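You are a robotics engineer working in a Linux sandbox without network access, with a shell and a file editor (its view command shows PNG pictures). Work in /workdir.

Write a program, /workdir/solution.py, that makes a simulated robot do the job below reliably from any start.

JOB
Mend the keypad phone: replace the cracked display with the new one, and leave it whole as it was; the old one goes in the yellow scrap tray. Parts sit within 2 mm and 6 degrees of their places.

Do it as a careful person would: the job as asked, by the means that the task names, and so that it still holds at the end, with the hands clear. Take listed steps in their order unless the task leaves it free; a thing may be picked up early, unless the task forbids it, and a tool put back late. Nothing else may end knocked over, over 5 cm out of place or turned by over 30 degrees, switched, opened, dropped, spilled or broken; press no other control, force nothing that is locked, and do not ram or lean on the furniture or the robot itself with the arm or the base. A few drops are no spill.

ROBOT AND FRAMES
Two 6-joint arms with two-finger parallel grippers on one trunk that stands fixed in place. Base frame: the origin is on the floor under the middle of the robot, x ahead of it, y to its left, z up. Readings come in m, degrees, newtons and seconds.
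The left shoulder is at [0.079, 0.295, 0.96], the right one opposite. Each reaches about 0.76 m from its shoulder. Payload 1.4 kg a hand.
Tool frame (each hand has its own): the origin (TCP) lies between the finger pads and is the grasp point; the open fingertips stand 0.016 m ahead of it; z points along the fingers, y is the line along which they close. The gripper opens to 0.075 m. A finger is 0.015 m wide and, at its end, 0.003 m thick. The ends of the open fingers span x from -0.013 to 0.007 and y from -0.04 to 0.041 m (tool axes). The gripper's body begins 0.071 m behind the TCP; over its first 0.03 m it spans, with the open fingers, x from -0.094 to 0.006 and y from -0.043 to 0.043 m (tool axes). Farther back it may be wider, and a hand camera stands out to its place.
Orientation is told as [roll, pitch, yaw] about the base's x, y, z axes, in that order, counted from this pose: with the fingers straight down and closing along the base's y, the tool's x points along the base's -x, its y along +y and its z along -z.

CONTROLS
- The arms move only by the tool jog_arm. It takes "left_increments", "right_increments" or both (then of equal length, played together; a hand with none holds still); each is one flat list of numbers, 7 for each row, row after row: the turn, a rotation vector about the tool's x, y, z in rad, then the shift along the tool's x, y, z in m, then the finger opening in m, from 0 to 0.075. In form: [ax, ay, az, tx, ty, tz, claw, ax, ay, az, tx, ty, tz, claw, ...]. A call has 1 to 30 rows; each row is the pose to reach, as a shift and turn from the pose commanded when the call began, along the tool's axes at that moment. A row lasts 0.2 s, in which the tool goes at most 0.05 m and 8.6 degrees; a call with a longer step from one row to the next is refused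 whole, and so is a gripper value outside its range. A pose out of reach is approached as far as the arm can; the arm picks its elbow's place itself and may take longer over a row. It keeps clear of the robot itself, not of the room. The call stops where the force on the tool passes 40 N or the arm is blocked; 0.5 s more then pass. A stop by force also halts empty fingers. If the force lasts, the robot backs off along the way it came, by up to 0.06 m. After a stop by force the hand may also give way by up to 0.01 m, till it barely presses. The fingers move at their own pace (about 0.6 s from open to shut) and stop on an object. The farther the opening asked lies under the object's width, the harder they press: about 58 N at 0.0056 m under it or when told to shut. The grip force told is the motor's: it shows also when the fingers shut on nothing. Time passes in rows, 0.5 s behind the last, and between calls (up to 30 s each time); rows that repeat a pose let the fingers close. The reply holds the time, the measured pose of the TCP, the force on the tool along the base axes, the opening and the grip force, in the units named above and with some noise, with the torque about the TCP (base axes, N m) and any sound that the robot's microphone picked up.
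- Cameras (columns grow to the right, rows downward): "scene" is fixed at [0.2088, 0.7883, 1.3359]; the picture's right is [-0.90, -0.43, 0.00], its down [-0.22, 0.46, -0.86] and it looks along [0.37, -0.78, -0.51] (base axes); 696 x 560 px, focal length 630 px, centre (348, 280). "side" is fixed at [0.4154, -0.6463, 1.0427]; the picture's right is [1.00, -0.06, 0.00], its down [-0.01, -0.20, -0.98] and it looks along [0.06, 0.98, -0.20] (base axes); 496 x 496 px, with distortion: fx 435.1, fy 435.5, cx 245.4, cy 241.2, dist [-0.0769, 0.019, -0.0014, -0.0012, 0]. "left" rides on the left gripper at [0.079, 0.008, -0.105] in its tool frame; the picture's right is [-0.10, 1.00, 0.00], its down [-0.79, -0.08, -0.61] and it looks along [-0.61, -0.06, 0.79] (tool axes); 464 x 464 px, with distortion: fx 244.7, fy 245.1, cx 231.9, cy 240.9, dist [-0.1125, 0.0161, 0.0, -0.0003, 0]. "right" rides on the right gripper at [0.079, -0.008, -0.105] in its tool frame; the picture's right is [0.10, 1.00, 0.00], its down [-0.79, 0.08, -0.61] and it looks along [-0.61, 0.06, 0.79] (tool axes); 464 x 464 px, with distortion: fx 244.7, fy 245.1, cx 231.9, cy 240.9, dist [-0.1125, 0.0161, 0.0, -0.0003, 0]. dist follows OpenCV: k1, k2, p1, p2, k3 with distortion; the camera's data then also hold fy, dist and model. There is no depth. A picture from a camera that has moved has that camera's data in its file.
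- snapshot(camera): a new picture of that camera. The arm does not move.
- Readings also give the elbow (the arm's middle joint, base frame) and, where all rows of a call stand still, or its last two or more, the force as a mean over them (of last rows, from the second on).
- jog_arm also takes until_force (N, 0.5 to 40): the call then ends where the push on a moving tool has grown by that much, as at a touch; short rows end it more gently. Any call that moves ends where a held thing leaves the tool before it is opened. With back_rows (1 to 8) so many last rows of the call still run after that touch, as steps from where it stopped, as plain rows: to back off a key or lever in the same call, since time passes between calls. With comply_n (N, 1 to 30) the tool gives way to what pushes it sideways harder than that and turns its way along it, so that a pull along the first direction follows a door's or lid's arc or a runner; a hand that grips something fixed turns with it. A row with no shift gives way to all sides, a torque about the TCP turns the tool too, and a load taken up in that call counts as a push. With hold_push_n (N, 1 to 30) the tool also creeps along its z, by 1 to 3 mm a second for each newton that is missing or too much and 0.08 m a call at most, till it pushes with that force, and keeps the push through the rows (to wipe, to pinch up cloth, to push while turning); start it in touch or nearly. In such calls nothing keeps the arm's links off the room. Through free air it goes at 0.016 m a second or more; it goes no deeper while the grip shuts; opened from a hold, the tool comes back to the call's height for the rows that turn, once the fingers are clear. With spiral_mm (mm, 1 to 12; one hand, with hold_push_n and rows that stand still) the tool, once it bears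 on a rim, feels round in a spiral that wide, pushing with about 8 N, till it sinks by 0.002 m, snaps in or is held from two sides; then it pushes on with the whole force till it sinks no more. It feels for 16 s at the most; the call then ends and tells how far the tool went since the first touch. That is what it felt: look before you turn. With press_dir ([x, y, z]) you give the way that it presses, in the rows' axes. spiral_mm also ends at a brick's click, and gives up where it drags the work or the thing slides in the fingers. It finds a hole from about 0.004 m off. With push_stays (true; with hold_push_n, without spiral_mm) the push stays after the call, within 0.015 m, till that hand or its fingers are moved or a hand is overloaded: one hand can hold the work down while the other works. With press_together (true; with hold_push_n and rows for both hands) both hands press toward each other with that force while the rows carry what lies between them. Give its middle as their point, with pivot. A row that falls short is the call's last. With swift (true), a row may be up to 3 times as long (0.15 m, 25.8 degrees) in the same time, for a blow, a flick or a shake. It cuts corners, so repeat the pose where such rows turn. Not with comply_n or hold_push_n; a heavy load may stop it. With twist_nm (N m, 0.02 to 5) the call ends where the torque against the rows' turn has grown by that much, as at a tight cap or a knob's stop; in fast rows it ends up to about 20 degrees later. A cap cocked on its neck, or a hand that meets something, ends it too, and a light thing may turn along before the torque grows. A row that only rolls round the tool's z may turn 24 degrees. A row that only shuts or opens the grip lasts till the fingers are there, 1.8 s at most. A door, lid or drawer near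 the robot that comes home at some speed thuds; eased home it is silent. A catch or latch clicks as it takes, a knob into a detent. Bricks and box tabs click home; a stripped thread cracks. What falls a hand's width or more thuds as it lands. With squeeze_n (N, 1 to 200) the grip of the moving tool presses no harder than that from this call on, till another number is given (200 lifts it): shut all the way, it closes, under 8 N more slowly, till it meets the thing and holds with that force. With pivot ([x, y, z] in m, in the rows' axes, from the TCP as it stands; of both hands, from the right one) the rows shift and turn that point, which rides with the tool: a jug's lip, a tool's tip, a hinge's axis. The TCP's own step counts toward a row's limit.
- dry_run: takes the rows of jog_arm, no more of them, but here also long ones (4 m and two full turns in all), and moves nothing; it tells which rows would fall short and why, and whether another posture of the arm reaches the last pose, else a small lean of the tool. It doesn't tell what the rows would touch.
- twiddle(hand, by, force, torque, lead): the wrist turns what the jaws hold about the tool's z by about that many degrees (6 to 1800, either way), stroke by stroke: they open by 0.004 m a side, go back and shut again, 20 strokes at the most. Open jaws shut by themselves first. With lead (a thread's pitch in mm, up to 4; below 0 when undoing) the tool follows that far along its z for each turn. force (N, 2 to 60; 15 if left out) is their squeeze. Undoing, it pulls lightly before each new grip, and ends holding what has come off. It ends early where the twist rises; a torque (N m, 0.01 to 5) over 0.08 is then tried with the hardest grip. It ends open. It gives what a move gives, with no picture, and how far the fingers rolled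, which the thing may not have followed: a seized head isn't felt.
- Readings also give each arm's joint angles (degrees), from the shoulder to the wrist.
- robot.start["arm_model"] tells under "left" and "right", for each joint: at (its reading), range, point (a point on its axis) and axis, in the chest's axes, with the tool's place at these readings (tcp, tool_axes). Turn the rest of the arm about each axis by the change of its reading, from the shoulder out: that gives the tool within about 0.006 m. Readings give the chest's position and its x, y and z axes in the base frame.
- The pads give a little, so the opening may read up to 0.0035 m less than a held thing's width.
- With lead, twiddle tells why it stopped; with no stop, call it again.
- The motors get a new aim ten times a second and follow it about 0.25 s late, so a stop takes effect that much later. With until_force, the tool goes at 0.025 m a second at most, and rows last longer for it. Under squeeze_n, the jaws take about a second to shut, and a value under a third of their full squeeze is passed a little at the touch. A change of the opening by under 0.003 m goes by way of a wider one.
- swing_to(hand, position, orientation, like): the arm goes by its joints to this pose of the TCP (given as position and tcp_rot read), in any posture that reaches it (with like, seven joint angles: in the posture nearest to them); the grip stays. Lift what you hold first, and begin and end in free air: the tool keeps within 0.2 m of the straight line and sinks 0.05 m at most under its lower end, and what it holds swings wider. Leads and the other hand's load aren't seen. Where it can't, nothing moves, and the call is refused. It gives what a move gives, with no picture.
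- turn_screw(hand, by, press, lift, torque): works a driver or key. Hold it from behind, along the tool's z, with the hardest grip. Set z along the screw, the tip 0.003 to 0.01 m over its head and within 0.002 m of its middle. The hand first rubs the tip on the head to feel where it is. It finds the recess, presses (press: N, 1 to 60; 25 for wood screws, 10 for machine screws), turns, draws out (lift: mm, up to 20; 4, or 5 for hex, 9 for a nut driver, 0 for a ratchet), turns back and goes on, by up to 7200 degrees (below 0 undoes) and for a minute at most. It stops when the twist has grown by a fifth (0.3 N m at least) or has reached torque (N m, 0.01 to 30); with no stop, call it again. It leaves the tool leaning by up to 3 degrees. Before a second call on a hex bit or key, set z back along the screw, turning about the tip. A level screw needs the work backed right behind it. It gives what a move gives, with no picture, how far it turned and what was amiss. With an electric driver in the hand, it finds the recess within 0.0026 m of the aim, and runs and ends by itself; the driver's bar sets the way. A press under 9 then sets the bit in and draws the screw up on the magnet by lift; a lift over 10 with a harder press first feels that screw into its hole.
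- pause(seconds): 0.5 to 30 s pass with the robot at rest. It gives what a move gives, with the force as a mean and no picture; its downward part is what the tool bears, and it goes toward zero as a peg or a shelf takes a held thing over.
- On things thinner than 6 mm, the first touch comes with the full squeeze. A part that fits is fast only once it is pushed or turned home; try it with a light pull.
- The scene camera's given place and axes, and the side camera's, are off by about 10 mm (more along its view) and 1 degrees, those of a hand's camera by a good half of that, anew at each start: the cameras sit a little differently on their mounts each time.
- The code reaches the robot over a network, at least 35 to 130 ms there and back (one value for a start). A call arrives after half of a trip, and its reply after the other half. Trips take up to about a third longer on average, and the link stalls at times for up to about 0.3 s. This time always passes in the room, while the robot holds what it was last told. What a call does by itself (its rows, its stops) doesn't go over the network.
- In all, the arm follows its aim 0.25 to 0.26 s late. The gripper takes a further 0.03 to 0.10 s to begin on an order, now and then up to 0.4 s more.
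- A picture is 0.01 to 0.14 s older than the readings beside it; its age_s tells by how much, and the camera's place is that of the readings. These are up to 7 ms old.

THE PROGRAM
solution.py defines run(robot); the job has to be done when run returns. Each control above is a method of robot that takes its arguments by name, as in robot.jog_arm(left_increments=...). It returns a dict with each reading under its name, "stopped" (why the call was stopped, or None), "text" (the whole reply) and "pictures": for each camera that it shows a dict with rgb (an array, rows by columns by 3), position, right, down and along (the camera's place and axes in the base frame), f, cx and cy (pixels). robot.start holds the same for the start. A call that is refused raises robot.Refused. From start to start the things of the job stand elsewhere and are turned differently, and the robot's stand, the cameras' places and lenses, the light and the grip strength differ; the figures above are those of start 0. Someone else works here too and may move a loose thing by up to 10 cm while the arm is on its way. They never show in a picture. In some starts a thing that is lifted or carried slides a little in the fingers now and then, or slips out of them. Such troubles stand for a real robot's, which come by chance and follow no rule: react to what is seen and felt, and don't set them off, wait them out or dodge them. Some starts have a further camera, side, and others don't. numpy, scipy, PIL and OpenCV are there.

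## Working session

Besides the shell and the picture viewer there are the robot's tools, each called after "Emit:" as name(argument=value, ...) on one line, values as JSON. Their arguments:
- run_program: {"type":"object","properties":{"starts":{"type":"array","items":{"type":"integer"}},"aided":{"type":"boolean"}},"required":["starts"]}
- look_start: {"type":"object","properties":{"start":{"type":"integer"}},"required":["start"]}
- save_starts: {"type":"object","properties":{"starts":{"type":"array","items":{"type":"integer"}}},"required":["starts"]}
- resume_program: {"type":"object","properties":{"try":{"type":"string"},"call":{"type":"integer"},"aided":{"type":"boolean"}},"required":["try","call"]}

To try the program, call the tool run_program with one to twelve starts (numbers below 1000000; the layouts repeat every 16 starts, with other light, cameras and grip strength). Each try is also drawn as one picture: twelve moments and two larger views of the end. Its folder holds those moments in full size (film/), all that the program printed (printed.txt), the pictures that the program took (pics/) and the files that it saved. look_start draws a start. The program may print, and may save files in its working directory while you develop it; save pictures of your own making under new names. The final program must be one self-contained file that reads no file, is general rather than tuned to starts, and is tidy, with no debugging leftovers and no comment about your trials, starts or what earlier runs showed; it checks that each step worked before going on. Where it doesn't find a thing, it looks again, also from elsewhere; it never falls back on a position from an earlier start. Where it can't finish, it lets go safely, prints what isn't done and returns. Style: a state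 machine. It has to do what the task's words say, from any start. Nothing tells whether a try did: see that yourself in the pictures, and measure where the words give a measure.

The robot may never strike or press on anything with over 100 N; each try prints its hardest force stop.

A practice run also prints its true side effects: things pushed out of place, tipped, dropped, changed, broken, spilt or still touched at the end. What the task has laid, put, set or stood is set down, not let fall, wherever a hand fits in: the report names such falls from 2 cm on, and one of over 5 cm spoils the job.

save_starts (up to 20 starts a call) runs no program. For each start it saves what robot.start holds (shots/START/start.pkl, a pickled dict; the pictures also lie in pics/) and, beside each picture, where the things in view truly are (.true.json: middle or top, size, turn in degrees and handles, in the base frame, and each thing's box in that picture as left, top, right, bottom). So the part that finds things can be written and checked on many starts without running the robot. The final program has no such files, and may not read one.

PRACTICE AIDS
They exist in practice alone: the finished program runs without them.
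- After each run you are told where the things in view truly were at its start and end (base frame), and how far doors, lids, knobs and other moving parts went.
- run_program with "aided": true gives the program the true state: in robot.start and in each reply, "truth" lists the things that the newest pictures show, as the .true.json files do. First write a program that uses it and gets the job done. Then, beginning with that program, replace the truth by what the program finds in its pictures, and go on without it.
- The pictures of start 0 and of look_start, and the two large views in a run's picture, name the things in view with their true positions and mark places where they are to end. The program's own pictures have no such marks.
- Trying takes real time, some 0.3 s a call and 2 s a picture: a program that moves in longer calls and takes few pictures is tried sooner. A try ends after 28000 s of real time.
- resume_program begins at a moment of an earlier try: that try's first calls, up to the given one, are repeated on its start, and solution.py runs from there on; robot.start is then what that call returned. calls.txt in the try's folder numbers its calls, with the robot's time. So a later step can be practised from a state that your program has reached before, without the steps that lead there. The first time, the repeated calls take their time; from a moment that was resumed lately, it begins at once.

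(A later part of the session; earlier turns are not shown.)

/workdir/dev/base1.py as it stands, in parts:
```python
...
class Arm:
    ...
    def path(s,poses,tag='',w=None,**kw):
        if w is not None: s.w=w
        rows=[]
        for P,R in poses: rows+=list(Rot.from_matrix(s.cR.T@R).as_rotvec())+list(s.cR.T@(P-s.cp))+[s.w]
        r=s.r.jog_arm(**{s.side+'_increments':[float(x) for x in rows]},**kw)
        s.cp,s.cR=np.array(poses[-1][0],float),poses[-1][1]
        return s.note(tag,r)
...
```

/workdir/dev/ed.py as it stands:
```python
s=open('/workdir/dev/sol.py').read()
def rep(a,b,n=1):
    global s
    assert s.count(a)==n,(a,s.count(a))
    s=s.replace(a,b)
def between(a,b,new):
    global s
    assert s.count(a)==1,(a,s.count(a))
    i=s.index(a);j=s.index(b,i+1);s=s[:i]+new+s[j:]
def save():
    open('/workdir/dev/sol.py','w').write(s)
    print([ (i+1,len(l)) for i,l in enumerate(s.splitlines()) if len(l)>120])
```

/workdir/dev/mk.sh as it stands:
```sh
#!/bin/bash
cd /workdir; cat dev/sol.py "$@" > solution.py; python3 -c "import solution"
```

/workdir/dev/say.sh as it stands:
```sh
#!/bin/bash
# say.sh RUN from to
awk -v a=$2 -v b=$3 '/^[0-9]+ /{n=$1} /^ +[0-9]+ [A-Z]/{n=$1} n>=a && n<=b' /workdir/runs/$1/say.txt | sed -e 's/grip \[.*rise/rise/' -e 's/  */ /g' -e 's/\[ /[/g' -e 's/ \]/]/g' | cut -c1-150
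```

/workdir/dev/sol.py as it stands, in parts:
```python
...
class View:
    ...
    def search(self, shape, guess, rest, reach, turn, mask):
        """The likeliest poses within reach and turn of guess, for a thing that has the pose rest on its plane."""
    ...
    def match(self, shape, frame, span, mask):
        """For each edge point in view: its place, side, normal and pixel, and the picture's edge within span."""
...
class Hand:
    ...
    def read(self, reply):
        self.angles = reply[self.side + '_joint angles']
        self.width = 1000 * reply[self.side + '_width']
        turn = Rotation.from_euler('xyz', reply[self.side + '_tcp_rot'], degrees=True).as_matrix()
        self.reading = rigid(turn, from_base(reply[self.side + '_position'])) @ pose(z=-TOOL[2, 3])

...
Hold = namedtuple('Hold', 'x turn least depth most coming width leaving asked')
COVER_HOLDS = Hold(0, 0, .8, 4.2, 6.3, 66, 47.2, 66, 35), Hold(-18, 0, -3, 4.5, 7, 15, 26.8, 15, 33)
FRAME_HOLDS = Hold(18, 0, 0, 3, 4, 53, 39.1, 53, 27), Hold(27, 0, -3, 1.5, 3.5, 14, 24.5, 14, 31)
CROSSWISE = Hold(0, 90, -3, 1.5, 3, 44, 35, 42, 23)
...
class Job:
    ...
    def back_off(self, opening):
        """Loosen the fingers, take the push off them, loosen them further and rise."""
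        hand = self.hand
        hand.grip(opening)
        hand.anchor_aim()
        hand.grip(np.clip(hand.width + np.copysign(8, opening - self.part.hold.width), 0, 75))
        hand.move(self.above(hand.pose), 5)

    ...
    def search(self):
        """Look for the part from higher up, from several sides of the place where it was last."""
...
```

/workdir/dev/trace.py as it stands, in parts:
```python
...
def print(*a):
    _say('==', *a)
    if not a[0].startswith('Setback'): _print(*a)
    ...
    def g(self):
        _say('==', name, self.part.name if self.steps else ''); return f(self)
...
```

View /workdir/runs/035_start80/film.png

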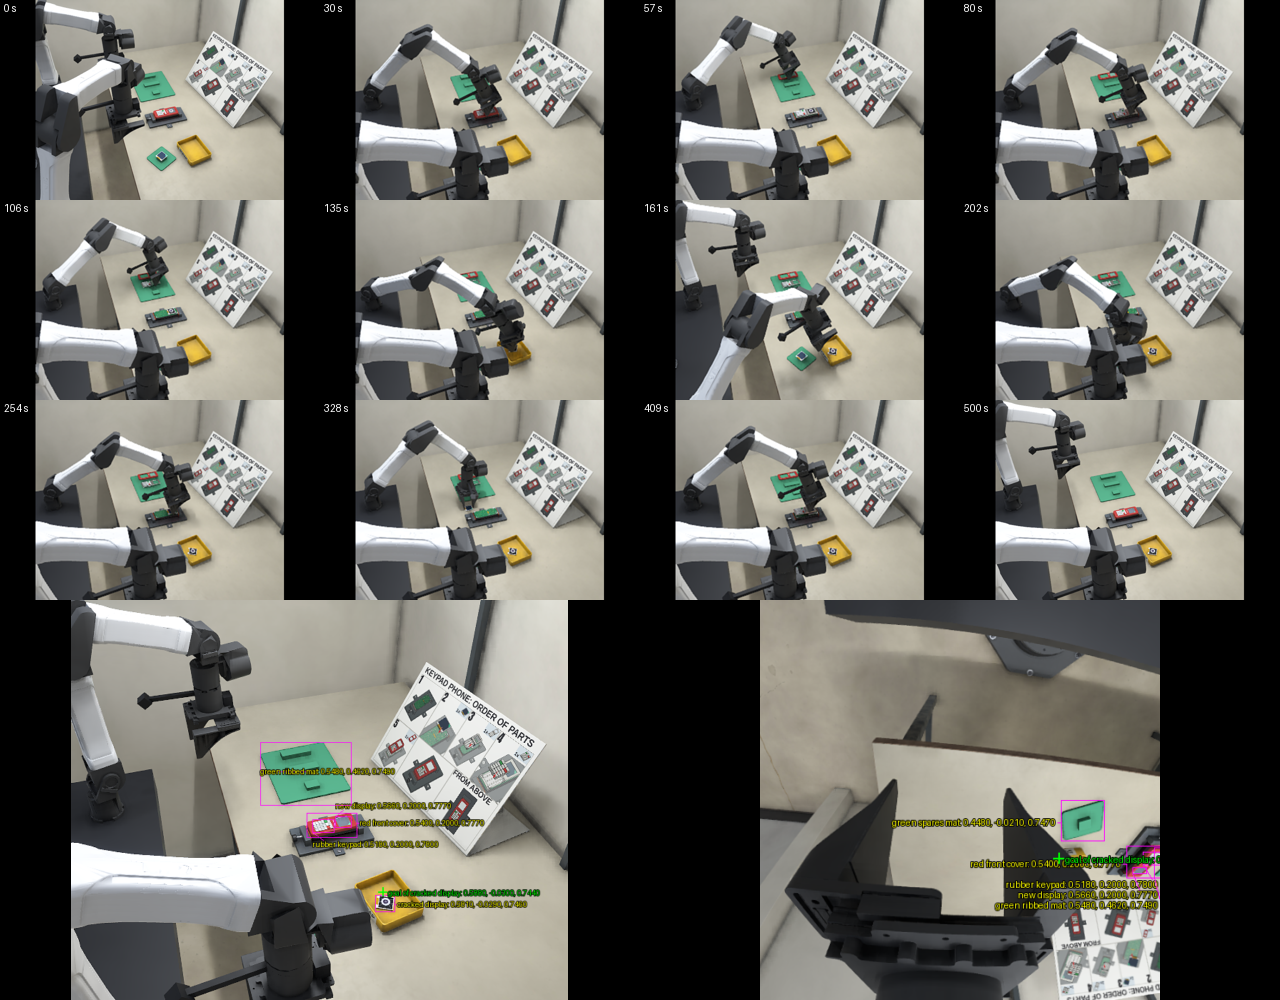

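```bash
cd /workdir && cat > dev/pops.py <<'E'
import re,sys,glob
for d in sorted(sum((glob.glob(f'/workdir/runs/{a}*') for a in sys.argv[1:]),[])):
    try: L=open(d+'/say.txt').read().splitlines()
    except: continue
    st=''
    for i,l in enumerate(L):
        if l.startswith('=='): st=l
        if 'pop' in l and st.startswith('== push_home'):
            j=i
            while not L[j].startswith('== push_home'): j-=1
            print(d[-11:], st)
            k=j-1
            while 'held' not in L[k]: k-=1
            for m in [L[k]]+L[j+1:i+3]:
                print('    ',re.sub(' +',' ',m).replace('[ ','[').replace(' ]',']')[:150])
E
python3 dev/pops.py 035
```

```text
035_start74 == push_home cover
      held [-0.6 -0.2 2.1 -2. -0.4 0.2]
      seat error [-1. 0.2 9.5 0.3 -0.1 -0.2]
     193 l push_home.creep t 305.8 [490.6 141.7 38. -1.9 -0.6 1.2] err [-0.4 0.2 2.8] lag [1.5 -0.5 8.7] F [-6.5, 2.3, 3.6] w 47.4 el 69
     194 l push_home.press t 309.0 [490.4 142.1 36.1 -2. -0.7 1.3] lag [8.7 -4.5 16.3] F [1.6, 0.5, 6.1] w 47.4 el 69
      seat error [-0.7 0.5 0.9 0. -0.3 -0.1]
     195 l push_home.press t 312.2 [490.8 142.4 35.4 -1.8 -0.7 1.4] lag [14.4 -7.3 26.4] F [0.9, -0.1, 8.4] w 47.4 el 69
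      seat error [-0.3 0.8 0.2 0.2 -0.3 0.]
     196 l push_home.press t 315.3 [490.5 142.4 34.5 -1.7 -0.9 1.4] lag [18.8 -10.1 34.9] F [-1.9, 0.2, 10.9] w 47.4 el 70
      seat error [-0.5 0.8 -0.7 0.3 -0.5 0.]
      !! 197 jog_arm ['heard: snap'] None
     197 l push_home.press t 316.9 [491.1 142.5 36. -1.7 -1. 1.5] lag [10. -4.8 19.7] F [5.4, -1.6, 6.5] w 47.4 el 70
      !! 198 jog_arm ['heard: pop'] None
     198 l back_off.grip t 318.9 [490.8 142.7 37.9 -1.8 -1. 1.5] lag [9.7 -4.7 21.6] F [-1.5, 0.6, 0.2] w 66.4 el 70
     199 swing [489.2 143.3 792.2] [-2.6 -6.2 1.6] -> [489.1 143.3 792.4] [-2.6, -6.2, 1.6] 319.7
035_start74 == push_home cover
      held [-1.1 -0. 3.7 0.1 0.3 0.]
      seat error [-0.2 1. 10.2 -0.1 -0.2 -0.]
     225 l push_home.creep t 352.9 [492.7 141.7 42.5 -0. -0.2 1.2] err [1.8 -0.7 5.8] lag [2.3 -0.8 10.7] F [-1.9, 1.2, 1.9] w 47.3 el 65
     226 l push_home.press t 355.9 [491.4 142.1 39.3 0.1 0.3 1.2] lag [6.8 -3.7 15.1] F [0.3, 1.2, 4.2] w 47.3 el 65
      seat error [0.5 -0.3 2.6 -0.1 -0. -0.]
     227 l push_home.press t 359.1 [491.1 142.4 38.2 0.2 0.5 1.2] lag [11.8 -5.9 26.1] F [-3.2, 0.9, 7.3] w 47.3 el 65
      seat error [0.3 0.1 1.5 0. 0.2 -0.]
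      !! 228 jog_arm ['heard: pop'] None
     228 l push_home.press t 362.1 [490.8 143. 37.3 0.1 0.4 1.3] lag [15.8 -7.7 35.1] F [-5.1, 1.2, 10.3] w 47.3 el 66
      seat error [0. 0.6 0.6 -0.1 0.1 0.1]
035_start76 == push_home display frame
      held [17.4 0. 3.5 -1.8 1.1 -0.6]
      seat error [-0.3 -0.2 5.7 0.4 -0.6 0.1]
      !! 140 jog_arm ['heard: pop'] None
     140 l push_home.creep t 224.3 [458. 143.1 40.5 -1.7 0.7 -0.1] err [0.6 -0.3 1.9] lag [-1. 0.3 5.2] F [-2.7, 1.7, 0.6] w 39.2 el 75
      !! 141 jog_arm ['heard: snap, snap'] None
035_start77 == push_home new display
      held [-0.6 -0.1 3.7 0.6 -15.6 0.2]
      seat error [-0.8 0.9 4.4 -0.4 0.7 0.1]
      !! 99 jog_arm ['heard: snap'] None
     99 r push_home.press t 161.6 [466.1 -2.2 39.2 -0.1 -14.6 2.4] lag [12.1 7.4 18.3] F [-4.6, -4.4, 3.9] w 32.8 el 58
     100 r back_off.grip t 162.8 [464.8 -3.1 38.1 -0.5 -14.2 2.5] lag [10.8 6.5 17.2] F [-1.7, -1.1, 3.1] w 39.1 el 58
     101 swing [461.2 -2.7 792.3] [-2.2 -13.8 2.9] -> [461. -2.6 793.6] [-2.2, -13.9, 2.9] 163.6
     102 r back_off.grip t 164.8 [464.8 -5. 39.3 -0.8 -14.2 2.6] lag [0. -1.9 1.2] F [0.2, 0.0, 0.6] w 46.6 el 58
      !! 103 jog_arm ['heard: pop'] None
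     103 r back_off.move t 166.5 [462.6 -7.3 57.6 -1.4 -13.5 2.7] err [-2.3 -2.3 -5.4] lag [-3.5 -3.3 -12.] F [-3.0, -2.6, -1.2] w 46.9 el 56
     == inspect new display
035_start79 == push_home new display
      held [0.2 -0. 0.9 -1.9 -0.1 1.]
      seat error [-0.1 -0.3 4.6 0.9 0.3 0.]
      !! 117 jog_arm ['heard: snap'] None
     117 l push_home.press t 178.1 [415.2 93.1 36.3 -0.7 0.4 0.6] lag [4.9 -6. 11.] F [0.3, 0.2, 4.1] w 33.2 el 85
      !! 118 jog_arm ['heard: pop'] None
     118 l back_off.grip t 179.3 [415.7 93.1 36. -0.5 0.1 0.5] lag [5.4 -6. 10.7] F [2.7, -2.1, 4.4] w 39.2 el 85
     119 swing [415.2 94.2 791.7] [-4.2 -1.8 0.5] -> [415. 93.7 792.5] [-4.4, -1.7, 0.4] 180.1
035_start79 == push_home cover
      held [-1.1 -0.1 3.6 0.5 0.3 0.]
      seat error [0.4 0.3 11.4 -0.3 -0.1 0.3]
      !! 194 jog_arm ['heard: pop'] None
     194 l push_home.creep t 289.4 [387. 91. 39.3 0.1 0.3 -0.2] err [0.2 0.1 2.7] lag [2.3 -1.1 7.9] F [0.4, 1.2, 1.6] w 47.1 el 93
     195 l push_home.press t 292.5 [387.4 91.4 37.6 0.4 0.4 -0.2] lag [5. -5.9 12.] F [1.8, -1.0, 5.5] w 47.1 el 93
```

```bash
cd /workdir && cat > dev/seg.py <<'E'
import re,sys
run,a,b=sys.argv[1:4]
skip=sys.argv[4].split(',') if len(sys.argv)>4 else []
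L=open(f'/workdir/runs/{run}/say.txt').read().splitlines()
n=0
for l in L:
    m=re.match(r' *(?:!! )?(\d+) ',l)
    if m: n=int(m.group(1))
    if int(a)<=n<=int(b) and not any(s in l for s in skip) and not ('VICE' in l and 'OK' in l) and not ('MAT' in l and 'OK' in l) and 'swing' not in l and 'reach 6 OK' not in l:
        l=re.sub(r'grip \[.*rise','rise',l)
        print(re.sub(' +',' ',l).replace('[ ','[').replace(' ]',']')[:135])
E
python3 dev/seg.py 035_start77 104 175 travel,relax,back_off
```

```text
 104 NEW_DISPLAY reach 20 OK 118/118 x1 d [0.6 -0. 0.3 0.7 -0.8 -0.4] 0.0
 hand in part [-4. -5.7 21. -1.4 -13.6 1.1] rise -0.7 lean [1.2 -1.1 -0.]
== plan new display
 hold 0 [0.0, 2.0] right [0. 0. 3.9 0. -16. 0.] stop None
== approach new display
 107 NEW_DISPLAY reach 25 OK 115/118 x1 d [0.2 0.1 -0.1 0.1 -0.4 0.2] 0.0
 hand in part [-0.1 -1.5 31.5 -0.2 -15.2 -0.2] rise -0.7 lean [1.3 -1.1 -0.]
== grasp new display
108 r grasp.creep t 172.4 [468.5 -0.6 53.9 0.2 -16.4 1.6] err [1.8 0.3 2.2] lag [3.3 1.6 8.8] F [0.1, 0.3, 0.5] w 43.0 el 59
 hand in part [2.2 0.7 19.1 -0. -16.4 -0.2] rise 0.5 lean [1.2 -1.2 -0.]
110 r grasp.creep t 175.3 [466. -1.8 39.3 0.1 -16. 1.7] err [-0.9 -0.2 -2.] lag [0.7 1. 4.6] F [-5.8, -4.7, 0.4] w 43.0 el 62
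 hand in part [-1. -0.6 3.3 -0.1 -15.8 -0.1] rise 0.3 lean [1.2 -1.3 -0.]
 !! 113 jog_arm ['heard: snap'] None
113 r grasp.grip t 178.2 [466.8 -2.1 40. 0.2 -16.2 1.5] lag [-0.4 -0.7 -0.8] F [-1.6, -1.7, 0.9] w 32.8 el 61
 hand in part [-0.7 -0.1 3.5 0.1 -15.8 0.1] rise 0.1 lean [1.2 -1.2 -0.]
== lift new display
 !! 115 jog_arm ['heard: pop'] None
115 r lift.move t 180.8 [465.3 -3.8 58.2 -0.4 -15.3 1.7] err [-1.9 -1.6 -5.3] lag [-3.2 -2.6 -11.9] F [-0.6, -0.2, -2.6] w 32.8 el 58
== carry new display
 117 NEW_DISPLAY reach 15 OK 63/81 x4 d [0.2 -0. 0. -0.2 -1. -0.1] 0.3
 held [-0.8 -0.1 3.5 0.3 -14.8 0.1]
== seat new display
118 r seat.creep t 185.1 [467.8 -1.4 44.1 0.4 -15. 2.] err [0.4 0.3 1.6] lag [2. 1.6 8.2] F [-0.9, -0.5, 1.5] w 32.8 el 59
 119 NEW_DISPLAY reach 15 OK 80/80 x1 d [-0.4 -0. 0.1 0. 1.1 -0.] 0.0
 held [-0.5 -0.1 3.4 0.3 -15.9 0.1]
 seat error [0.2 0.9 6.2 0.1 0.7 0.1]
== push_home new display
 seat error [0.2 0.9 6.2 0.1 0.7 0.1]
120 r push_home.creep t 187.3 [470.1 -1.4 41.6 0.6 -16.2 1.8] err [2.1 0.9 3.2] lag [0.7 -0.1 -0.4] F [2.4, 1.9, 0.4] w 32.8 el 60
121 r push_home.press t 191.3 [469.6 -1.7 39.2 0.5 -16. 1.9] lag [13.3 9. 20.2] F [0.4, 0.6, 6.2] w 32.8 el 60
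 seat error [1.6 0.6 0.8 0.2 -0.1 0.1]
122 r push_home.press t 194.5 [469.3 -2.1 38.3 0.3 -15.8 1.9] lag [20.4 13.8 32.5] F [-1.9, -1.6, 9.0] w 32.8 el 60
 seat error [1.2 0.2 -0. 0. 0.1 0.1]
123 r push_home.press t 197.7 [468.6 -2.2 37.8 0.4 -15.7 1.9] lag [27.1 18.8 43.1] F [-1.0, -1.0, 12.4] w 32.8 el 60
 seat error [0.5 0.2 -0.5 0.1 0.2 0.1]
124 r push_home.press t 199.7 [469.3 -2.1 39. 0.5 -15.8 1.9] lag [14.2 9.2 23.6] F [1.9, 2.1, 5.2] w 32.8 el 60
 125 NEW_DISPLAY reach 15 OK 79/79 x1 d [0.1 0. 0.5 -0. -3.9 0.1] 0.0
 held [-0.5 -0.1 2.9 0.3 -12. 0.]
 seat error [2.6 0. 1.6 0.2 -4. 0.1]
== Setback: the new display catches on its way down.
== recover new display
126 r still_holds.grip t 200.9 [469.2 -2.2 39.5 0.5 -15.9 1.9] lag [14.1 9.2 23.4] F [-1.0, 0.6, 6.1] w 32.8 el 60
== carry new display
 129 NEW_DISPLAY reach 15 OK 62/79 x4 d [0.2 -0. 0.1 -0.2 -1. 0.1] 0.3
 held [-0.6 -0.1 2.8 0.5 -11. -0.]
== seat new display
130 r seat.creep t 207.5 [468.4 -1.6 42.5 0.3 -11. 2.1] err [0.4 0.9 0.7] lag [-0.5 0.3 4.8] F [-3.8, -3.0, -0.6] w 32.8 el 49
 131 NEW_DISPLAY reach 15 OK 79/79 x1 d [-0.2 0. -0.1 -0.1 0.9 -0.1] 0.1
 held [-0.4 -0.1 2.9 0.5 -11.8 0.]
 seat error [1.2 -0.4 4.4 -0.4 0.8 0.1]
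== push_home new display
 seat error [1.2 -0.4 4.4 -0.4 0.8 0.1]
132 r push_home.press t 211.3 [469.5 -2. 39.5 0.2 -11.2 2.1] lag [11. 7.4 19.1] F [-2.8, -2.5, 4.1] w 32.8 el 49
 seat error [2.2 -0.5 1.6 -0.3 0.6 0.1]
133 r push_home.press t 214.5 [468.4 -1.5 37.9 0.3 -11.3 2.3] lag [14.6 12.2 31.1] F [-5.9, -4.0, 7.8] w 32.8 el 50
 seat error [1.1 0.1 -0. -0.2 0.5 0.3]
134 r push_home.press t 217.7 [468.2 -1.9 37.4 0.3 -11.3 2.3] lag [21.5 15.7 42.6] F [-0.4, 0.2, 11.4] w 32.8 el 50
 seat error [0.9 -0.3 -0.5 -0.2 0.5 0.3]
135 r push_home.press t 219.7 [468.8 -1.6 38.7 0.5 -11.5 2.3] lag [11. 8. 23.2] F [3.2, 2.4, 7.1] w 32.8 el 51
 136 NEW_DISPLAY reach 15 OK 81/81 x1 d [0.3 0. 0.5 0.1 -4.2 0.] 0.1
 held [-0.6 -0.1 2.4 0.5 -7.7 0.]
 seat error [2.1 0.2 1.5 0.1 -3.9 0.4]
== Setback: the new display catches on its way down.
== recover new display
137 r still_holds.grip t 221.0 [468.7 -1.6 39. 0.6 -11.5 2.3] lag [10.9 8. 23.1] F [2.1, 1.4, 7.6] w 32.8 el 51
== carry new display
== carry new display
 140 NEW_DISPLAY reach 15 OK 62/80 x4 d [-0.1 0. 0.4 -0.1 -0.9 -0.] 0.3
 held [-0.4 -0.1 2. 0.6 -6.8 0.]
== set_down new display
141 r set_down.creep t 228.9 [380.8 -94.3 13.6 0.3 -6.8 1.8] err [-0.5 -2.2 -0.3] lag [2.1 -0.7 4.7] F [0.7, -0.2, 0.4] w 32.8 el 99
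 142 NEW_DISPLAY reach 15 OK 80/82 x1 d [0.3 -0. -0.6 0.3 0.6 0.] 0.0
 held [-0.7 -0.1 2.5 0.3 -7.4 0.1]
143 r set_down.creep t 231.6 [379.1 -91.9 3. 0.6 -7.6 1.3] err [1.7 -0.4 0.4] lag [4.2 1.3 5.4] F [0.6, -0.7, 1.7] w 32.8 el 100
144 r touch_down.press t 232.6 [377.9 -93.1 1.6 0.5 -7.5 1.2] lag [5.1 3.5 8.9] F [0.1, -0.4, 3.7] w 32.8 el 100
== inspect new display
 150 NEW_DISPLAY reach 20 OK 118/118 x1 d [-2. -0.4 0.3 0.3 -0.2 -0.3] 0.0
 hand in part [-1.9 -0.6 60.9 -0.6 -6.2 0.1] rise 0.2 lean [1.2 -1.2 -0.]
== plan new display
 hold 0 [0.0, 2.0] right [0. 0. 3.9 0. -16. 0.] stop None
== approach new display
 153 NEW_DISPLAY reach 25 OK 118/118 x1 d [-0.1 0.3 -0.1 -0.2 0.1 -0.3] 0.1
 hand in part [0.8 1.4 72.4 0.5 -16.1 -0.] rise 1.1 lean [1.4 -1.2 -0.]
== grasp new display
154 r grasp.creep t 247.9 [381. -92.6 16.1 0.7 -16.2 0.8] err [1.1 0.4 0.5] lag [3.5 2.1 5.4] F [0.7, 0.4, 0.7] w 42.4 el 110
 hand in part [1.5 1. 16.3 0. -16. -0.1] rise 3.9 lean [0.5 -1.1 0.]
156 r grasp.creep t 250.3 [379.9 -93.2 8.3 -0.3 -16.6 1.1] err [0.1 0.7 0.2] lag [2.6 2.5 5.] F [0.1, -0.3, 1.3] w 42.4 el 110
 157 VICE reach 8 FAIL 33/34 x8 d [10. 9.9 -4.7 -1.3 -0.7 -0.9] 0.4
 hand in part [0.6 0.2 5.1 0.5 -15.9 -0.] rise 3.9 lean [0.5 -1.1 0.]
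158 r grasp.nudge t 251.8 [380. -93.2 6.9 -0.3 -16.6 1.] lag [2.7 2.5 4.4] F [-0.2, -0.1, 0.3] w 42.4 el 110
160 r grasp.grip t 254.4 [380.4 -92.7 7. -0.2 -16.6 1.] lag [-0.7 -0.1 -1.] F [0.9, 0.6, 0.4] w 32.9 el 110
 161 VICE reach 8 FAIL 33/35 x8 d [-0.2 0.9 0.3 0. 0.1 0.3] 0.4
 hand in part [0.9 -0.1 3.7 0.5 -15.9 0.2] rise 3.9 lean [0.5 -1.1 0.]
== lift new display
162 r lift.move t 257.2 [378.1 -94.9 28.3 -0.6 -16. 1.1] err [-2.5 -1.7 -2.6] lag [-4.7 -3.3 -7.5] F [0.4, -0.6, -3.1] w 32.9 el 109
== carry new display
 165 NEW_DISPLAY reach 15 OK 61/80 x4 d [0.4 -0. -0.1 -0.2 -1. 0.] 0.2
 held [0.6 -0.1 3.7 0.7 -14.9 0.1]
== seat new display
166 r seat.creep t 263.9 [467.6 1.1 43. 1. -15.1 2.3] err [-0.1 1.4 0.3] lag [1.5 2.6 6.8] F [0.7, 0.7, 1.8] w 32.9 el 59
 167 NEW_DISPLAY reach 15 OK 81/81 x1 d [-0.5 -0. 0.1 0.2 1.2 -0.] 0.1
 held [1. -0.1 3.6 0.6 -16.1 0.2]
 seat error [-1.6 3.5 4.2 0.4 1. 0.4]
168 r seat.move t 265.6 [466. -0.7 54.3 0.6 -14.4 2.3] err [-2.1 -1.5 -4.3] lag [-3.4 -2.6 -10.9] F [-2.6, -1.2, -0.9] w 32.9 el 57
169 r seat.creep t 268.1 [468.7 -2.2 40.5 0.9 -15.9 1.9] err [-1.5 1.7 -2.1] lag [-2.9 0.6 -5.8] F [-1.9, -0.7, -0.3] w 32.9 el 61
 170 NEW_DISPLAY reach 15 OK 81/81 x1 d [-0.1 0. 0.1 0. 0.1 -0.] 0.0
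 held [1.2 -0.1 3.5 0.5 -16.2 0.2]
 seat error [-0.8 -0. 1.6 0.4 0.4 0.1]
== push_home new display
 seat error [-0.8 -0. 1.6 0.4 0.4 0.1]
 !! 171 jog_arm ['heard: snap'] None
171 r push_home.press t 272.5 [468.3 -2.6 37.9 0.8 -15.6 2.1] lag [12.8 9.2 20.3] F [-0.7, -1.0, 5.2] w 32.9 el 61
== inspect new display
```

```bash
cd /workdir && python3 dev/seg.py 035_start74 30 70 travel,back_off,==; echo; python3 dev/seg.py 035_start75 30 70 travel,back_off,==
```

```text
30 l relax.press t 57.9 [503.9 439.8 13.4 -0.2 -1.8 -22.8] lag [-1.9 -0.4 0.] F [-3.6, -0.7, -0.1] w 47.3 el 70
 35 COVER reach 20 OK 142/142 x1 d [0.3 1.5 0.1 0.2 0.6 0.1] 0.0
 hand in part [3. -1. 34.6 -0.3 -2.3 0.2] rise -2.9 lean [0.2 4.6 -0.]
 hold 0 [0.0, np.float64(4.2)] left [18. 0. 3.5 0. -4. 0.] stop None
 38 FRAME reach 25 OK 182/182 x1 d [-0. 0.1 2.4 -0.1 0.9 0.1] 0.1
 hand in part [17.4 -0.9 41.1 -0.7 -3. 0.1] rise 0.4 lean [-0.8 5.2 -0.1]
39 l grasp.creep t 72.7 [509. 141.4 49.8 -0.1 -3.7 1.1] err [0.1 -0.3 -0.6] lag [2. -0.9 5.6] F [2.4, -1.1, 0.7] w 53.7 el 64
 hand in part [16.4 -0.2 13.1 0. -3.4 0.3] rise -0.9 lean [-0.8 5.5 -0.1]
41 l grasp.creep t 75.0 [510.7 141.7 40.7 -0.1 -4. 1.1] err [0.8 0.1 0.7] lag [2.8 -0.6 7.] F [-1.1, 1.8, 2.2] w 53.7 el 66
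 hand in part [18.2 -0.7 5.4 -0.2 -3.9 -0.] rise -1.1 lean [-0.9 5.5 -0.1]
43 l grasp.nudge t 76.2 [509.9 142. 38.8 -0.1 -3.7 1.1] lag [2.1 -0.3 6.5] F [-4.9, 2.1, 1.2] w 53.7 el 66
44 l relax.press t 77.4 [509.1 142.1 38. -0.1 -3.6 1.1] lag [-1.7 0.5 -2.5] F [-1.3, 0.1, -0.3] w 53.7 el 66
45 l grasp.grip t 78.8 [509.1 142. 37.9 -0. -3.6 1.1] lag [-1.7 0.3 -2.6] F [-0.1, 0.1, -0.7] w 43.8 el 66
 hold 0 [1.1, np.float64(4.2)] left [18. 0. 3. 0. 0. 0.] stop None
 52 FRAME reach 25 OK 182/182 x1 d [0.3 -0.3 1.7 0.2 1.3 0.1] 0.0
 hand in part [17.5 -0.8 37.9 0.6 0.5 -0.1] rise 0.3 lean [-0.5 5.8 -0.1]
53 l grasp.creep t 93.1 [509.7 144.2 48.1 0.1 0. 1.2] err [0.7 0. -1.9] lag [2.5 -0.5 4.4] F [4.3, -2.0, 0.9] w 52.9 el 57
 hand in part [16.8 1. 12.6 -0.6 -0.2 -0.1] rise -0.2 lean [-1.1 5.3 -0.1]
55 l grasp.creep t 95.6 [510.6 142.7 41.3 -0.2 -0.3 1.1] err [0.4 -0.5 1.8] lag [0.3 -0.5 5.2] F [-3.9, 1.4, 1.0] w 52.9 el 57
 hand in part [18.4 1.1 6.3 -0.2 -0.3 0.3] rise -0.3 lean [-1.1 5.4 -0.1]
57 l grasp.nudge t 97.5 [511.2 143. 38.5 -0.2 -0.2 1.1] lag [0.9 -0.2 4.6] F [1.0, -0.2, 0.6] w 52.9 el 57
58 l relax.press t 98.5 [511.1 142.7 41.1 -0.3 -0.2 1.1] lag [-0.8 0.1 0.9] F [-2.3, 1.2, -0.4] w 52.9 el 57
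59 l grasp.grip t 100.0 [511.8 142.3 41.1 -0.4 -0.3 1.2] lag [-0.1 -0.3 0.9] F [-0.1, -0.4, 1.4] w 39.3 el 56
 hand in part [19.1 -0.2 6. -0. -0.4 0.1] rise -0.4 lean [-0.7 5.4 -0.1]
 hold 0 [2.2, np.float64(4.2)] left [18. 0. 3. 0. 0. 0.] stop None
 67 FRAME reach 25 OK 182/182 x1 d [0.2 0.1 2.4 -0. 0.8 0.1] 0.0
 hand in part [14.8 1.3 31.8 0.2 0.8 0.2] rise 0.1 lean [-0.8 5.4 -0.1]
68 l grasp.creep t 112.5 [509.8 143.1 50.2 0.1 -0. 1.3] err [0.2 0.8 0.2] lag [2. 0.3 6.5] F [-4.9, 2.2, 2.0] w 52.7 el 56
 hand in part [17.4 0.6 15.3 -0.3 0.1 0.2] rise 0.4 lean [-1.1 5.3 -0.1]
70 l grasp.creep t 115.0 [509. 142.6 39.1 -0.1 0.1 1.2] err [-0.7 0.7 -0.4] lag [1.2 0. 5.9] F [-0.8, 0.5, 0.2] w 52.7 el 57

 32 COVER reach 20 OK 142/142 x1 d [0.1 0.1 -1. 0.1 0.9 0.] 0.0
 hand in part [0.9 -0.2 33.6 -0.3 -8.9 0.2] rise -3.5 lean [-1.1 3.3 -0.]
 hold 0 [0.0, np.float64(4.2)] left [18. 0. 3.5 0. -4. 0.] stop None
 35 FRAME reach 25 OK 179/182 x1 d [-0.1 -0.1 0. -0.1 0.2 0.] 0.1
 hand in part [17.1 -1.6 39. -0.4 -4.8 0.4] rise -1.9 lean [-1.4 2.5 -0.]
36 l grasp.creep t 64.6 [507.8 145.4 48.6 -0. -3.8 -1.1] err [-1.4 0.9 -1.9] lag [0.2 0.4 4.2] F [-4.7, 1.4, -0.1] w 53.1 el 59
 hand in part [16. -0.4 13.8 -0.1 -3.8 -0.2] rise -1.8 lean [-1.4 2.5 -0.]
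38 l grasp.creep t 67.0 [507.3 146.1 37.8 0.1 -3.3 -1.1] err [-2.6 0.5 -2.1] lag [-0.7 -0.1 4.1] F [-5.7, 1.8, 0.8] w 53.1 el 59
 hand in part [15.5 0.8 3.4 0.1 -3.2 -0.2] rise -1.6 lean [-1.5 2.6 -0.]
40 l relax.press t 68.2 [507.6 145.6 40. 0.1 -3.3 -1.1] lag [-0.5 -0.2 -0.] F [-2.8, 2.3, -0.5] w 53.1 el 59
41 l grasp.grip t 69.7 [508. 145.2 40.1 0. -3.3 -1.1] lag [-0.1 -0.6 0.1] F [0.5, -1.1, 1.0] w 39.1 el 59
 hand in part [16.3 0.1 5.1 0. -3.4 -0.2] rise -1.9 lean [-1.4 2.5 -0.]
 hold 0 [1.1, np.float64(4.2)] left [18. 0. 3.5 0. -4. 0.] stop None
 49 FRAME reach 25 OK 181/182 x1 d [0. -0.1 -0.2 -0.2 0.1 -0.] 0.1
 hand in part [17.6 -0.6 33.9 0. -3.5 0.1] rise -2.9 lean [-1.4 2.7 -0.]
50 l grasp.creep t 81.6 [510.9 144.3 50.8 -0.1 -4. -0.8] err [1.1 -0.8 0.4] lag [2.9 -1.4 6.7] F [0.3, 0.3, 0.9] w 52.9 el 58
 hand in part [19.2 -0.8 17.2 -0.2 -4.1 0.1] rise -1.6 lean [-1.4 2.5 -0.]
52 l grasp.creep t 84.4 [509.9 144.8 40.1 0. -4.2 -0.7] err [0. -0.1 0.1] lag [2. -0.8 6.4] F [0.0, 0.2, 1.1] w 52.9 el 60
 hand in part [18.2 -0.1 5. -0.1 -4.1 0.2] rise -2.0 lean [-1.5 2.6 -0.]
54 l grasp.nudge t 85.7 [510.3 143.9 38.7 -0.1 -4.2 -0.7] lag [2.3 -1.7 6.4] F [4.8, -1.2, 0.0] w 52.9 el 60
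55 l relax.press t 87.0 [511.7 143.1 40.9 -0.1 -4.6 -0.8] lag [0.7 -0.5 0.5] F [6.8, -1.0, -0.2] w 52.9 el 59
56 l grasp.grip t 88.6 [511.1 144.1 39.5 0.1 -4.4 -0.8] lag [0.1 0.4 -0.9] F [-3.2, 2.2, -0.7] w 39.2 el 60
 hand in part [19.7 0.1 4.6 0.1 -4.6 0.2] rise -2.4 lean [-1.4 2.4 -0.]
 hold 0 [2.2, np.float64(4.2)] left [18. 0. 3.5 0. -4. 0.] stop None
 64 FRAME reach 25 OK 182/182 x1 d [0.1 0. -0.2 -0.2 0.2 0.] 0.0
 hand in part [15.3 0.7 30.6 0.2 -3. 0.1] rise -3.1 lean [-1.5 2.8 -0.]
65 l grasp.creep t 100.3 [509.4 144.3 50.6 0. -3.9 -0.9] err [0.1 0.6 0.1] lag [1.9 -0. 6.4] F [0.9, 0.5, 0.8] w 53.0 el 58
 hand in part [17.8 -0.4 17.3 -0.1 -4.1 0.] rise -1.8 lean [-1.5 2.6 -0.]
67 l grasp.creep t 103.1 [510.3 144.6 40.5 0.1 -4.1 -0.9] err [0.6 0.1 0.6] lag [2.5 -0.5 6.8] F [-0.5, 0.2, 1.5] w 53.0 el 59
 hand in part [18.6 -0.1 5.7 0. -4.2 -0.] rise -1.8 lean [-1.5 2.4 -0.]
69 l grasp.nudge t 104.4 [510.9 144.6 40. 0. -4.3 -0.9] lag [3.1 -0.5 7.8] F [-0.8, -1.1, 1.2] w 53.0 el 59
70 l grasp.nudge t 105.4 [510.5 144.7 38.9 0. -4.3 -0.9] lag [2.7 -0.4 7.7] F [-0.3, 0.7, 1.7] w 53.0 el 59
```

```bash
cd /workdir && cat > dev/rs.py <<'E'
import re,sys,glob,numpy as np
rows=[]
for d in sorted(sum((glob.glob(f'/workdir/runs/{a}*') for a in sys.argv[1:]),[])):
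    try: L=open(d+'/say.txt').read().splitlines()
    except: continue
    part=None; seq=[]
    for l in L:
        if l.startswith('== grasp'): part=l[9:]; seq=[]
        elif l.startswith('=='): part=None
        m=re.match(r'\d+ [lr] (\S+) t \S+ \[([^\]]*)\].*lag \[([^\]]*)\].* w (\S+) el (\d+)',l)
        if part and m:
            seq.append((m.group(1),float(m.group(2).split()[2]),float(m.group(3).split()[2]),float(m.group(4)),int(m.group(5))))
            if m.group(1)=='grasp.grip' and sum(s[0]=='grasp.grip' for s in seq)==1:
                rel=seq[-2][0]=='relax.press'
                b=seq[-3] if rel else seq[-2]
                rows.append((part,rel,seq[-2][1]-b[1],seq[-1][1]-seq[-2][1],seq[-1][1]-b[1],b[4],b[2], seq[-2][2]))
for rel in (True,False):
    for lo,hi in ((0,62),(62,80),(80,200)):
        a=np.array([r[2:] for r in rows if r[1]==rel and lo<=r[5]<hi])
        if len(a): print('relax',rel,'el',lo,hi,'n',len(a),'relax dz %.1f±%.1f grip dz %.1f±%.1f total %.1f±%.1f'%(a[:,0].mean(),a[:,0].std(),a[:,1].mean(),a[:,1].std(),a[:,2].mean(),a[:,2].std()),'pct',np.percentile(a[:,2],[2,10,50,90,98]).round(1),'lag before %.1f after relax %.1f'%(a[:,4].mean(),a[:,5].mean()))
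E
python3 dev/rs.py 029 030 031 032 033 034 035
```

```text
relax True el 0 62 n 95 relax dz 0.7±0.8 grip dz 0.1±0.8 total 0.8±1.0 pct [-1.3 -0.5  0.8  2.2  2.7] lag before 6.1 after relax -1.0
relax True el 62 80 n 103 relax dz 0.5±0.6 grip dz 0.1±0.6 total 0.6±0.7 pct [-0.8 -0.2  0.5  1.3  1.9] lag before 6.3 after relax -1.1
relax True el 80 200 n 197 relax dz 0.4±0.5 grip dz 0.2±0.7 total 0.7±1.0 pct [-0.7 -0.   0.4  1.5  4.3] lag before 5.7 after relax -0.8
relax False el 0 62 n 26 relax dz 0.0±0.0 grip dz 0.7±2.2 total 0.7±2.2 pct [-2.5 -1.5  0.   4.3  4.6] lag before 9.3 after relax 9.3
relax False el 62 80 n 26 relax dz 0.0±0.0 grip dz 0.3±0.9 total 0.3±0.9 pct [-1.1 -0.9  0.1  1.2  2.3] lag before 0.8 after relax 0.8
relax False el 80 200 n 23 relax dz 0.0±0.0 grip dz 0.5±1.5 total 0.5±1.5 pct [-1.2 -0.9 -0.1  2.8  3.9] lag before 4.4 after relax 4.4
```

```bash
cd /workdir && cat > dev/gd.py <<'E'
import re,sys,glob,numpy as np,collections
R=collections.defaultdict(list)
for d in sorted(sum((glob.glob(f'/workdir/runs/{a}*') for a in sys.argv[1:]),[])):
    try: L=open(d+'/say.txt').read().splitlines()
    except: continue
    part=None; done=0; alt=False
    for l in L:
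        if l.startswith('== advance'): done+=1
        if 'hold ' in l: alt=' hold 1' in l
        if l.startswith('== grasp'): part=l[9:]; w=z=pre=None; zr=None
        elif l.startswith('==') and part:
            if w is not None and not alt: R[(done,part)].append((l.startswith('== lift'),w,z,pre))
            part=None
        if part:
            m=re.match(r'\d+ [lr] (\S+) t \S+ \[([^\]]*)\].* w (\S+) el',l)
            if m:
                zz=float(m.group(2).split()[2])
                if m.group(1)=='grasp.grip' and w is None: w=float(m.group(3)); pre=last+zz-zr
                if m.group(1)=='grasp.creep': zr=zz
            m=re.search(r'hand in part \[([^\]]*)\] grip \[([^\]]*)\]',l)
            if m:
                v=[float(x) for x in m.group(1).split()]; g=[float(x) for x in m.group(2).split()]
                last=v[2]-6.7*abs(np.sin(np.radians(g[4])))
                if w is not None: z=last
for k in sorted(R):
    a=R[k]; ok=[r for r in a if r[0]]
    print(k,'n',len(a),'ok',len(ok),'depth ok',np.percentile([r[2] for r in ok],[0,10,50,90,100]).round(1),'pre-post %.1f'%np.median([r[3]-r[2] for r in ok]))
    print('    fails',[(r[1],r[2] and round(r[2],1),round(r[3],1)) for r in a if not r[0]][:16])
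E
python3 dev/gd.py 029 030 031 032 033 034 035 | sed 's/np.float64//g' | cut -c1-420
```

```text
(0, 'cover') n 72 ok 72 depth ok [2.  3.1 4.5 5.5 6.1] pre-post 0.7
    fails []
(0, 'cracked display') n 13 ok 8 depth ok [0.6 0.7 1.9 2.7 3. ] pre-post 0.6
    fails [(20.8, None, (6.1)), (20.9, None, (6.7)), (33.0, (3.2), (3.5)), (43.7, None, (1.4)), (44.3, None, (0.9))]
(0, 'display frame') n 23 ok 9 depth ok [2.2 2.5 2.9 3.7 3.8] pre-post 0.3
    fails [(39.3, (4.1), (4.5)), (41.2, None, (3.4)), (39.1, (4.1), (4.1)), (43.9, None, (1.5)), (39.2, (4.0), (3.3)), (27.7, None, (7.1)), (27.9, None, (6.9)), (26.9, None, (6.9)), (27.0, None, (7.6)), (26.5, None, (7.1)), (27.4, None, (7.2)), (27.5, None, (7.4)), (26.8, None, (7.5)), (26.9, None, (6.6))]
(0, 'new display') n 11 ok 11 depth ok [0.9 1.  1.8 2.7 3. ] pre-post 0.5
    fails []
(1, 'display frame') n 76 ok 57 depth ok [1.3 1.8 2.7 3.5 3.9] pre-post 0.5
    fails [(38.9, (5.0), (4.8)), (39.1, (4.5), (4.9)), (39.1, (4.2), (4.4)), (27.1, None, (5.5)), (39.1, (4.6), (3.9)), (26.7, None, (5.1)), (38.8, (4.8), (5.0)), (38.9, (5.1), (4.2)), (39.2, (4.8), (5.3)), (43.7, None, (1.6)), (38.9, (4.0), (4.7)), (39.1, (4.7), (4.8)), (39.0, (4.2), (4.2)), (39.0, (4.7), (4.8)), (43.8, None, (2.1)), (39.3, (6.0), (6.1))]
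(2, 'cracked display') n 77 ok 56 depth ok [-0.9  0.8  1.6  2.2  2.7] pre-post 0.1
    fails [(32.9, (3.2), (3.6)), (32.9, (3.1), (3.3)), (33.0, (3.4), (3.3)), (33.2, (4.2), (4.5)), (33.0, (3.3), (3.6)), (32.8, (3.2), (3.7)), (32.8, (4.8), (4.2)), (33.1, (3.1), (3.8)), (33.1, (4.3), (4.2)), (37.7, None, (1.0)), (43.7, None, (0.6)), (43.6, None, (0.6)), (43.7, None, (1.1)), (43.6, None, (0.6)), (43.8, None, (1.2)), (43.8, None, (1.2))]
(3, 'new display') n 58 ok 51 depth ok [0.4 1.1 1.9 2.5 3.1] pre-post 0.8
    fails [(33.1, (-0.5), (1.8)), (21.2, None, (3.7)), (33.0, (-0.4), (1.5)), (33.0, (3.2), (4.1)), (32.5, (3.5), (3.7)), (32.7, (-0.7), (0.3)), (32.6, (0.2), (0.9))]
(4, 'display frame') n 48 ok 46 depth ok [1.4 1.9 2.9 3.5 4. ] pre-post 1.1
    fails [(39.0, (4.1), (3.9)), (39.3, (4.2), (4.9))]
(5, 'cover') n 60 ok 51 depth ok [1.6 2.4 3.5 4.6 5.9] pre-post 1.1
    fails [(47.0, (7.4), (8.1)), (46.9, (7.1), (8.4)), (46.8, (7.7), (8.1)), (46.8, (7.6), (8.5)), (47.4, (7.8), (8.6)), (47.1, (8.0), (8.8)), (35.1, None, (6.2)), (47.0, (7.5), (7.9)), (47.2, (0.2), (1.3))]
```

```bash
cd /workdir && dev/say.sh 035_start81 84 90 | cut -c1-170; echo; dev/say.sh 035_start75 258 264 | cut -c1-170; echo; python3 dev/seg.py 035_start80 105 185 travel,relax,back_off,creep,nudge,reach
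```

```text
84 l grasp.grip t 136.0 [520.5 200.4 37.9 -0.2 -8.9 1.9] lag [2.7 -0. 7.9] F [-4.8, 1.0, 0.7] w 33.1 el 63
 85 VICE reach 8 OK 147/149 x1 d [-0.2 -0.3 0. -0. 0. -0.] 0.1
 85 OLD_DISPLAY reach 6 OK 87/87 x1 d [-0.3 -0.2 0.6 0.1 -0.2 0.] 0.1
 hand in part [4.6 0. 2.7 -0.2 -8.9 -0.] rise 1.8 lean [-1. -2. 0.]
== lift cracked display
86 l lift.move t 139.4 [518.2 200.6 57. -0. -8.3 1.8] err [-2. 0.4 -4.7] lag [-3.7 0.7 -10.9] F [0.4, 0.3, -2.3] w 33.0 el 61
== carry cracked display
 !! 87 jog_arm [] stopped in row 9 (left hand): the held thing left the tool; the commanded pose is now the measured one
 !! 88 swing_to [] stopped (left hand): the held thing left the tool; the commanded pose is now the measured one
88 swing [531.1 28.7 799.6] [0.9 -23. -30.6] -> [531.1 29. 799.2] [0.9, -23.0, -30.5] 143.4
88 l carry.travel t 143.4 [536.3 26.2 47.2 -0.2 -25. -30.1] err [-1.2 -0. -0.8] lag [0. 0.3 -0.4] F [0.1, -0.9, 1.2] w 21.3 el 59
== Setback: the arm stopped: stopped in row 9 (left hand): the held thing left the tool; the commanded pose is now the measured one.
== recover cracked display
89 l still_holds.grip t 144.5 [536.3 26.1 47.3 -0.2 -25. -30.1] lag [0. 0.2 -0.3] F [-0.3, 0.4, 0.5] w 21.3 el 59
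== search cracked display
90 l search.travel t 146.7 [493. 28.4 86.9 0.1 -19.6 -0.] err [-0.1 0.5 -3.1] lag [-0.7 2.2 -9.8] F [1.7, -1.1, -0.9] w 21.3 el 57

258 l seat.creep t 385.3 [490.7 145.9 46.9 -0.6 0.1 -0.9] err [-0.3 1.2 -2.] lag [1.5 0.5 4.1] F [0.7, -1.0, 1.0] w 47.2 el 59
 259 COVER reach 15 OK 127/128 x1 d [-0.1 0. 0.1 0.1 -0. -0.] 0.0
 held [0.7 0. 4.7 -0.7 0.1 0.2]
 259 VICE reach 8 OK 118/118 x1 d [-0.1 0.2 -0. -0.1 -0. -0.] 0.0
 seat error [-1.4 1. 9.4 0.2 0.1 0.]
260 l seat.move t 387.2 [489.3 146.6 61.2 -0.3 0.8 -0.8] err [-1.5 0.9 -3.6] lag [-3. 1.4 -9.7] F [0.1, 0.4, -1.2] w 47.2 el 57
 !! 261 jog_arm [] stopped in row 9 (left hand): the held thing left the tool; the commanded pose is now the measured one
 !! 262 swing_to [] stopped (left hand): the held thing left the tool; the commanded pose is now the measured one
262 swing [490. 145.9 802.6] [-0.1 -2.5 -0.9] -> [489.9 145.9 802.6] [0.0, -2.4, -0.9] 391.0
262 l seat.creep t 391.0 [490.5 145.9 46.7 -0.5 0.3 -0.9] err [-0.9 1.3 -2.1] lag [-0.1 0. -0.] F [-0.6, -0.2, 0.1] w 35.5 el 59
== Setback: the arm stopped: stopped in row 9 (left hand): the held thing left the tool; the commanded pose is now the measured one.
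== recover cover
263 l still_holds.grip t 392.1 [490.6 145.9 46.7 -0.6 0.2 -0.9] lag [-0.1 0. 0.] F [0.2, 1.0, 0.1] w 35.5 el 59
== search cover
264 l travel.move t 393.1 [486.4 147.1 59.9 -0.3 1.1 -1.] err [-4.2 1.2 -3.1] lag [-5.7 1.8 -9.3] F [-1.0, -0.3, -2.2] w 35.5 el 58

 hand in part [-0.4 0.2 42.6 0. -16.1 0.2] rise -3.3 lean [0.4 -1.3 -0.]
== grasp new display
 hand in part [0.3 -0.1 17.1 -0.2 -16.2 0.3] rise -2.7 lean [0.1 -1.3 -0.]
 hand in part [-0. 1.8 5.1 0.3 -15.8 -0.1] rise -2.7 lean [0.1 -1.2 -0.]
113 l grasp.grip t 207.0 [446.6 -20.2 16. 0.3 -15.9 23.4] lag [-0.7 1.1 -2.1] F [-2.0, 2.1, -0.4] w 33.0 el 57
 hand in part [-2.1 -0.1 2.7 -0.6 -16. 0.7] rise -3.2 lean [-0.3 -1. -0.]
== lift new display
115 l lift.move t 209.9 [443.5 -18.4 35.4 1. -15.1 23.2] err [-1.6 2.8 -4.] lag [-4. 3.1 -10.6] F [-1.2, -0.5, -0.8] w 33.0 el 55
== carry new display
 held [-2.2 0. 2.5 -2. -14.6 1.7]
== seat new display
 held [-0.9 -0. 1.7 -3.8 -16.1 1.7]
 seat error [-3.2 -0.1 4.1 1.6 1.5 0.3]
121 l seat.move t 220.2 [560. 201.7 53.3 -2. -14. -2.] err [-2.3 1.2 -3.4] lag [-3.9 1.6 -10.1] F [1.1, 0.2, -1.0] w 33.0 el 57
 held [-0.5 -0.1 1.4 -4.9 -16. 1.6]
 seat error [0.1 -0.4 5.9 1.1 0.1 0.2]
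== push_home new display
 seat error [0.1 -0.4 5.9 1.1 0.1 0.2]
125 l push_home.press t 228.9 [565.2 201. 39.4 -4.4 -16. -2.3] lag [17.5 -4.1 23.2] F [0.6, 0.1, 4.3] w 33.0 el 62
 seat error [-0.8 0.5 3. 0.5 0.1 -0.1]
126 l push_home.press t 232.1 [564.7 200.3 38.5 -4.2 -15.7 -2.4] lag [26.9 -7.3 34.] F [-0.3, -0.6, 8.0] w 33.0 el 61
 seat error [-1.3 -0.3 2.1 0.6 0.4 -0.2]
127 l push_home.press t 235.4 [564.3 200.7 38. -4. -15.7 -2.4] lag [36.3 -8.3 45.1] F [1.4, -0.1, 11.8] w 33.0 el 61
 seat error [-1.7 0.2 1.6 0.8 0.4 -0.1]
128 l push_home.press t 237.6 [565.2 200.9 38.9 -3.9 -15.8 -2.4] lag [18.7 -4. 24.4] F [-5.2, 0.4, 6.2] w 33.0 el 61
 held [-0.5 -0.1 1.4 -5.5 -16. 1.7]
 seat error [-0.8 -0.5 3.5 1.4 0.1 -0.1]
== inspect new display
 hand in part [-3.5 -3.4 19.8 -4.8 -14.9 0.5] rise 0.5 lean [-0.7 -0. -0.]
== plan new display
 hold 0 [0.0, 2.0] left [0. 0. 3.9 0. -16. 0.] stop None
== approach new display
 hand in part [-0.4 0.6 33.4 0. -16.1 0.7] rise 0.6 lean [-0.9 -0.3 -0.]
== grasp new display
 hand in part [0.1 -0.3 17.4 0.2 -16.5 -0.2] rise 1.3 lean [-0.8 -0.6 -0.]
 hand in part [1.1 -1. 7.8 -0.2 -16.3 -0.2] rise 1.4 lean [-0.8 -0.5 -0.]
147 l grasp.grip t 259.4 [566.7 198.9 39.7 -0.1 -16.3 -3.4] lag [-1.2 -0.1 -1.6] F [-0.8, 0.3, 0.5] w 32.7 el 59
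 hand in part [0.3 0.1 1.1 0.2 -16.3 -0.6] rise 0.9 lean [-0.8 -0.5 -0.]
== plan new display
 hold 0 [1.1, 2.0] left [0. 0. 3.9 0. -16. 0.] stop None
== approach new display
 hand in part [-3.7 -0.8 28.5 -0.1 -15.5 0.6] rise 0.6 lean [-0.7 -0.3 -0.]
== grasp new display
 hand in part [-2.5 -0.4 16.1 -0.1 -15.7 0.3] rise 1.2 lean [-0.7 -0.4 -0.]
 hand in part [-0.4 -0.3 6.7 -0.3 -15.9 0.1] rise 1.3 lean [-0.8 -0.5 -0.]
163 l grasp.grip t 277.2 [565.7 200.9 40.3 -0.2 -15.9 -3.5] lag [-1.5 0.1 -2.9] F [3.6, -0.9, 1.0] w 32.6 el 59
 hand in part [-1. 0. 2. -0.3 -16. -0.] rise 0.5 lean [-0.8 -0.5 -0.]
== plan new display
 hold 1 [2.2, 2.0] left [0. 0. 1.5 0. 0. 90.] stop ('phone', array([-60., 90., 0., 0., 0., -0.]))
== ALT
== approach new display
 hand in part [1.4 4.1 31.6 0.7 -2.1 90.3] rise -0.8 lean [1.3 0.2 -0.]
== grasp new display
 hand in part [-0.9 1.3 10.2 0.3 -0.7 90.4] rise -1.0 lean [1.2 0.5 -0.]
 hand in part [1.4 0.1 3.1 -0.3 -0.4 90.2] rise -0.7 lean [1.1 0.4 -0.]
178 l grasp.grip t 310.6 [564. 196.9 37.5 0.1 0.5 86.2] lag [1.3 -0.9 5.8] F [1.2, -0.7, 0.9] w 35.0 el 47
 hand in part [0.4 -0.4 0.8 0.2 -0.4 88.5] rise -0.3 lean [1.2 0.3 -0.]
== lift new display
180 l lift.move t 313.9 [562.1 197.4 57.5 0.5 0.2 86.1] err [-0.1 2.8 -4.3] lag [-4.3 0.3 -11.] F [-2.7, -0.5, -1.5] w 35.0 el 44
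== carry new display
 held [0.3 -0.3 0.4 2.7 0.1 89.6]
== set_down new display
 held [0.3 -0.3 0.6 3.6 0.2 89.9]
```

```bash
cd /workdir && python3 - <<'E'
import sys; sys.path.insert(0,'dev')
from ed import *
rep('np.copysign(8, opening','np.copysign(14, opening')
rep('FRAME_HOLDS = Hold(18, 0, 0, 3, 4,','FRAME_HOLDS = Hold(18, 0, 0, 2.7, 4,')
save()
E
dev/mk.sh dev/trace.py
```

```text
[]
```

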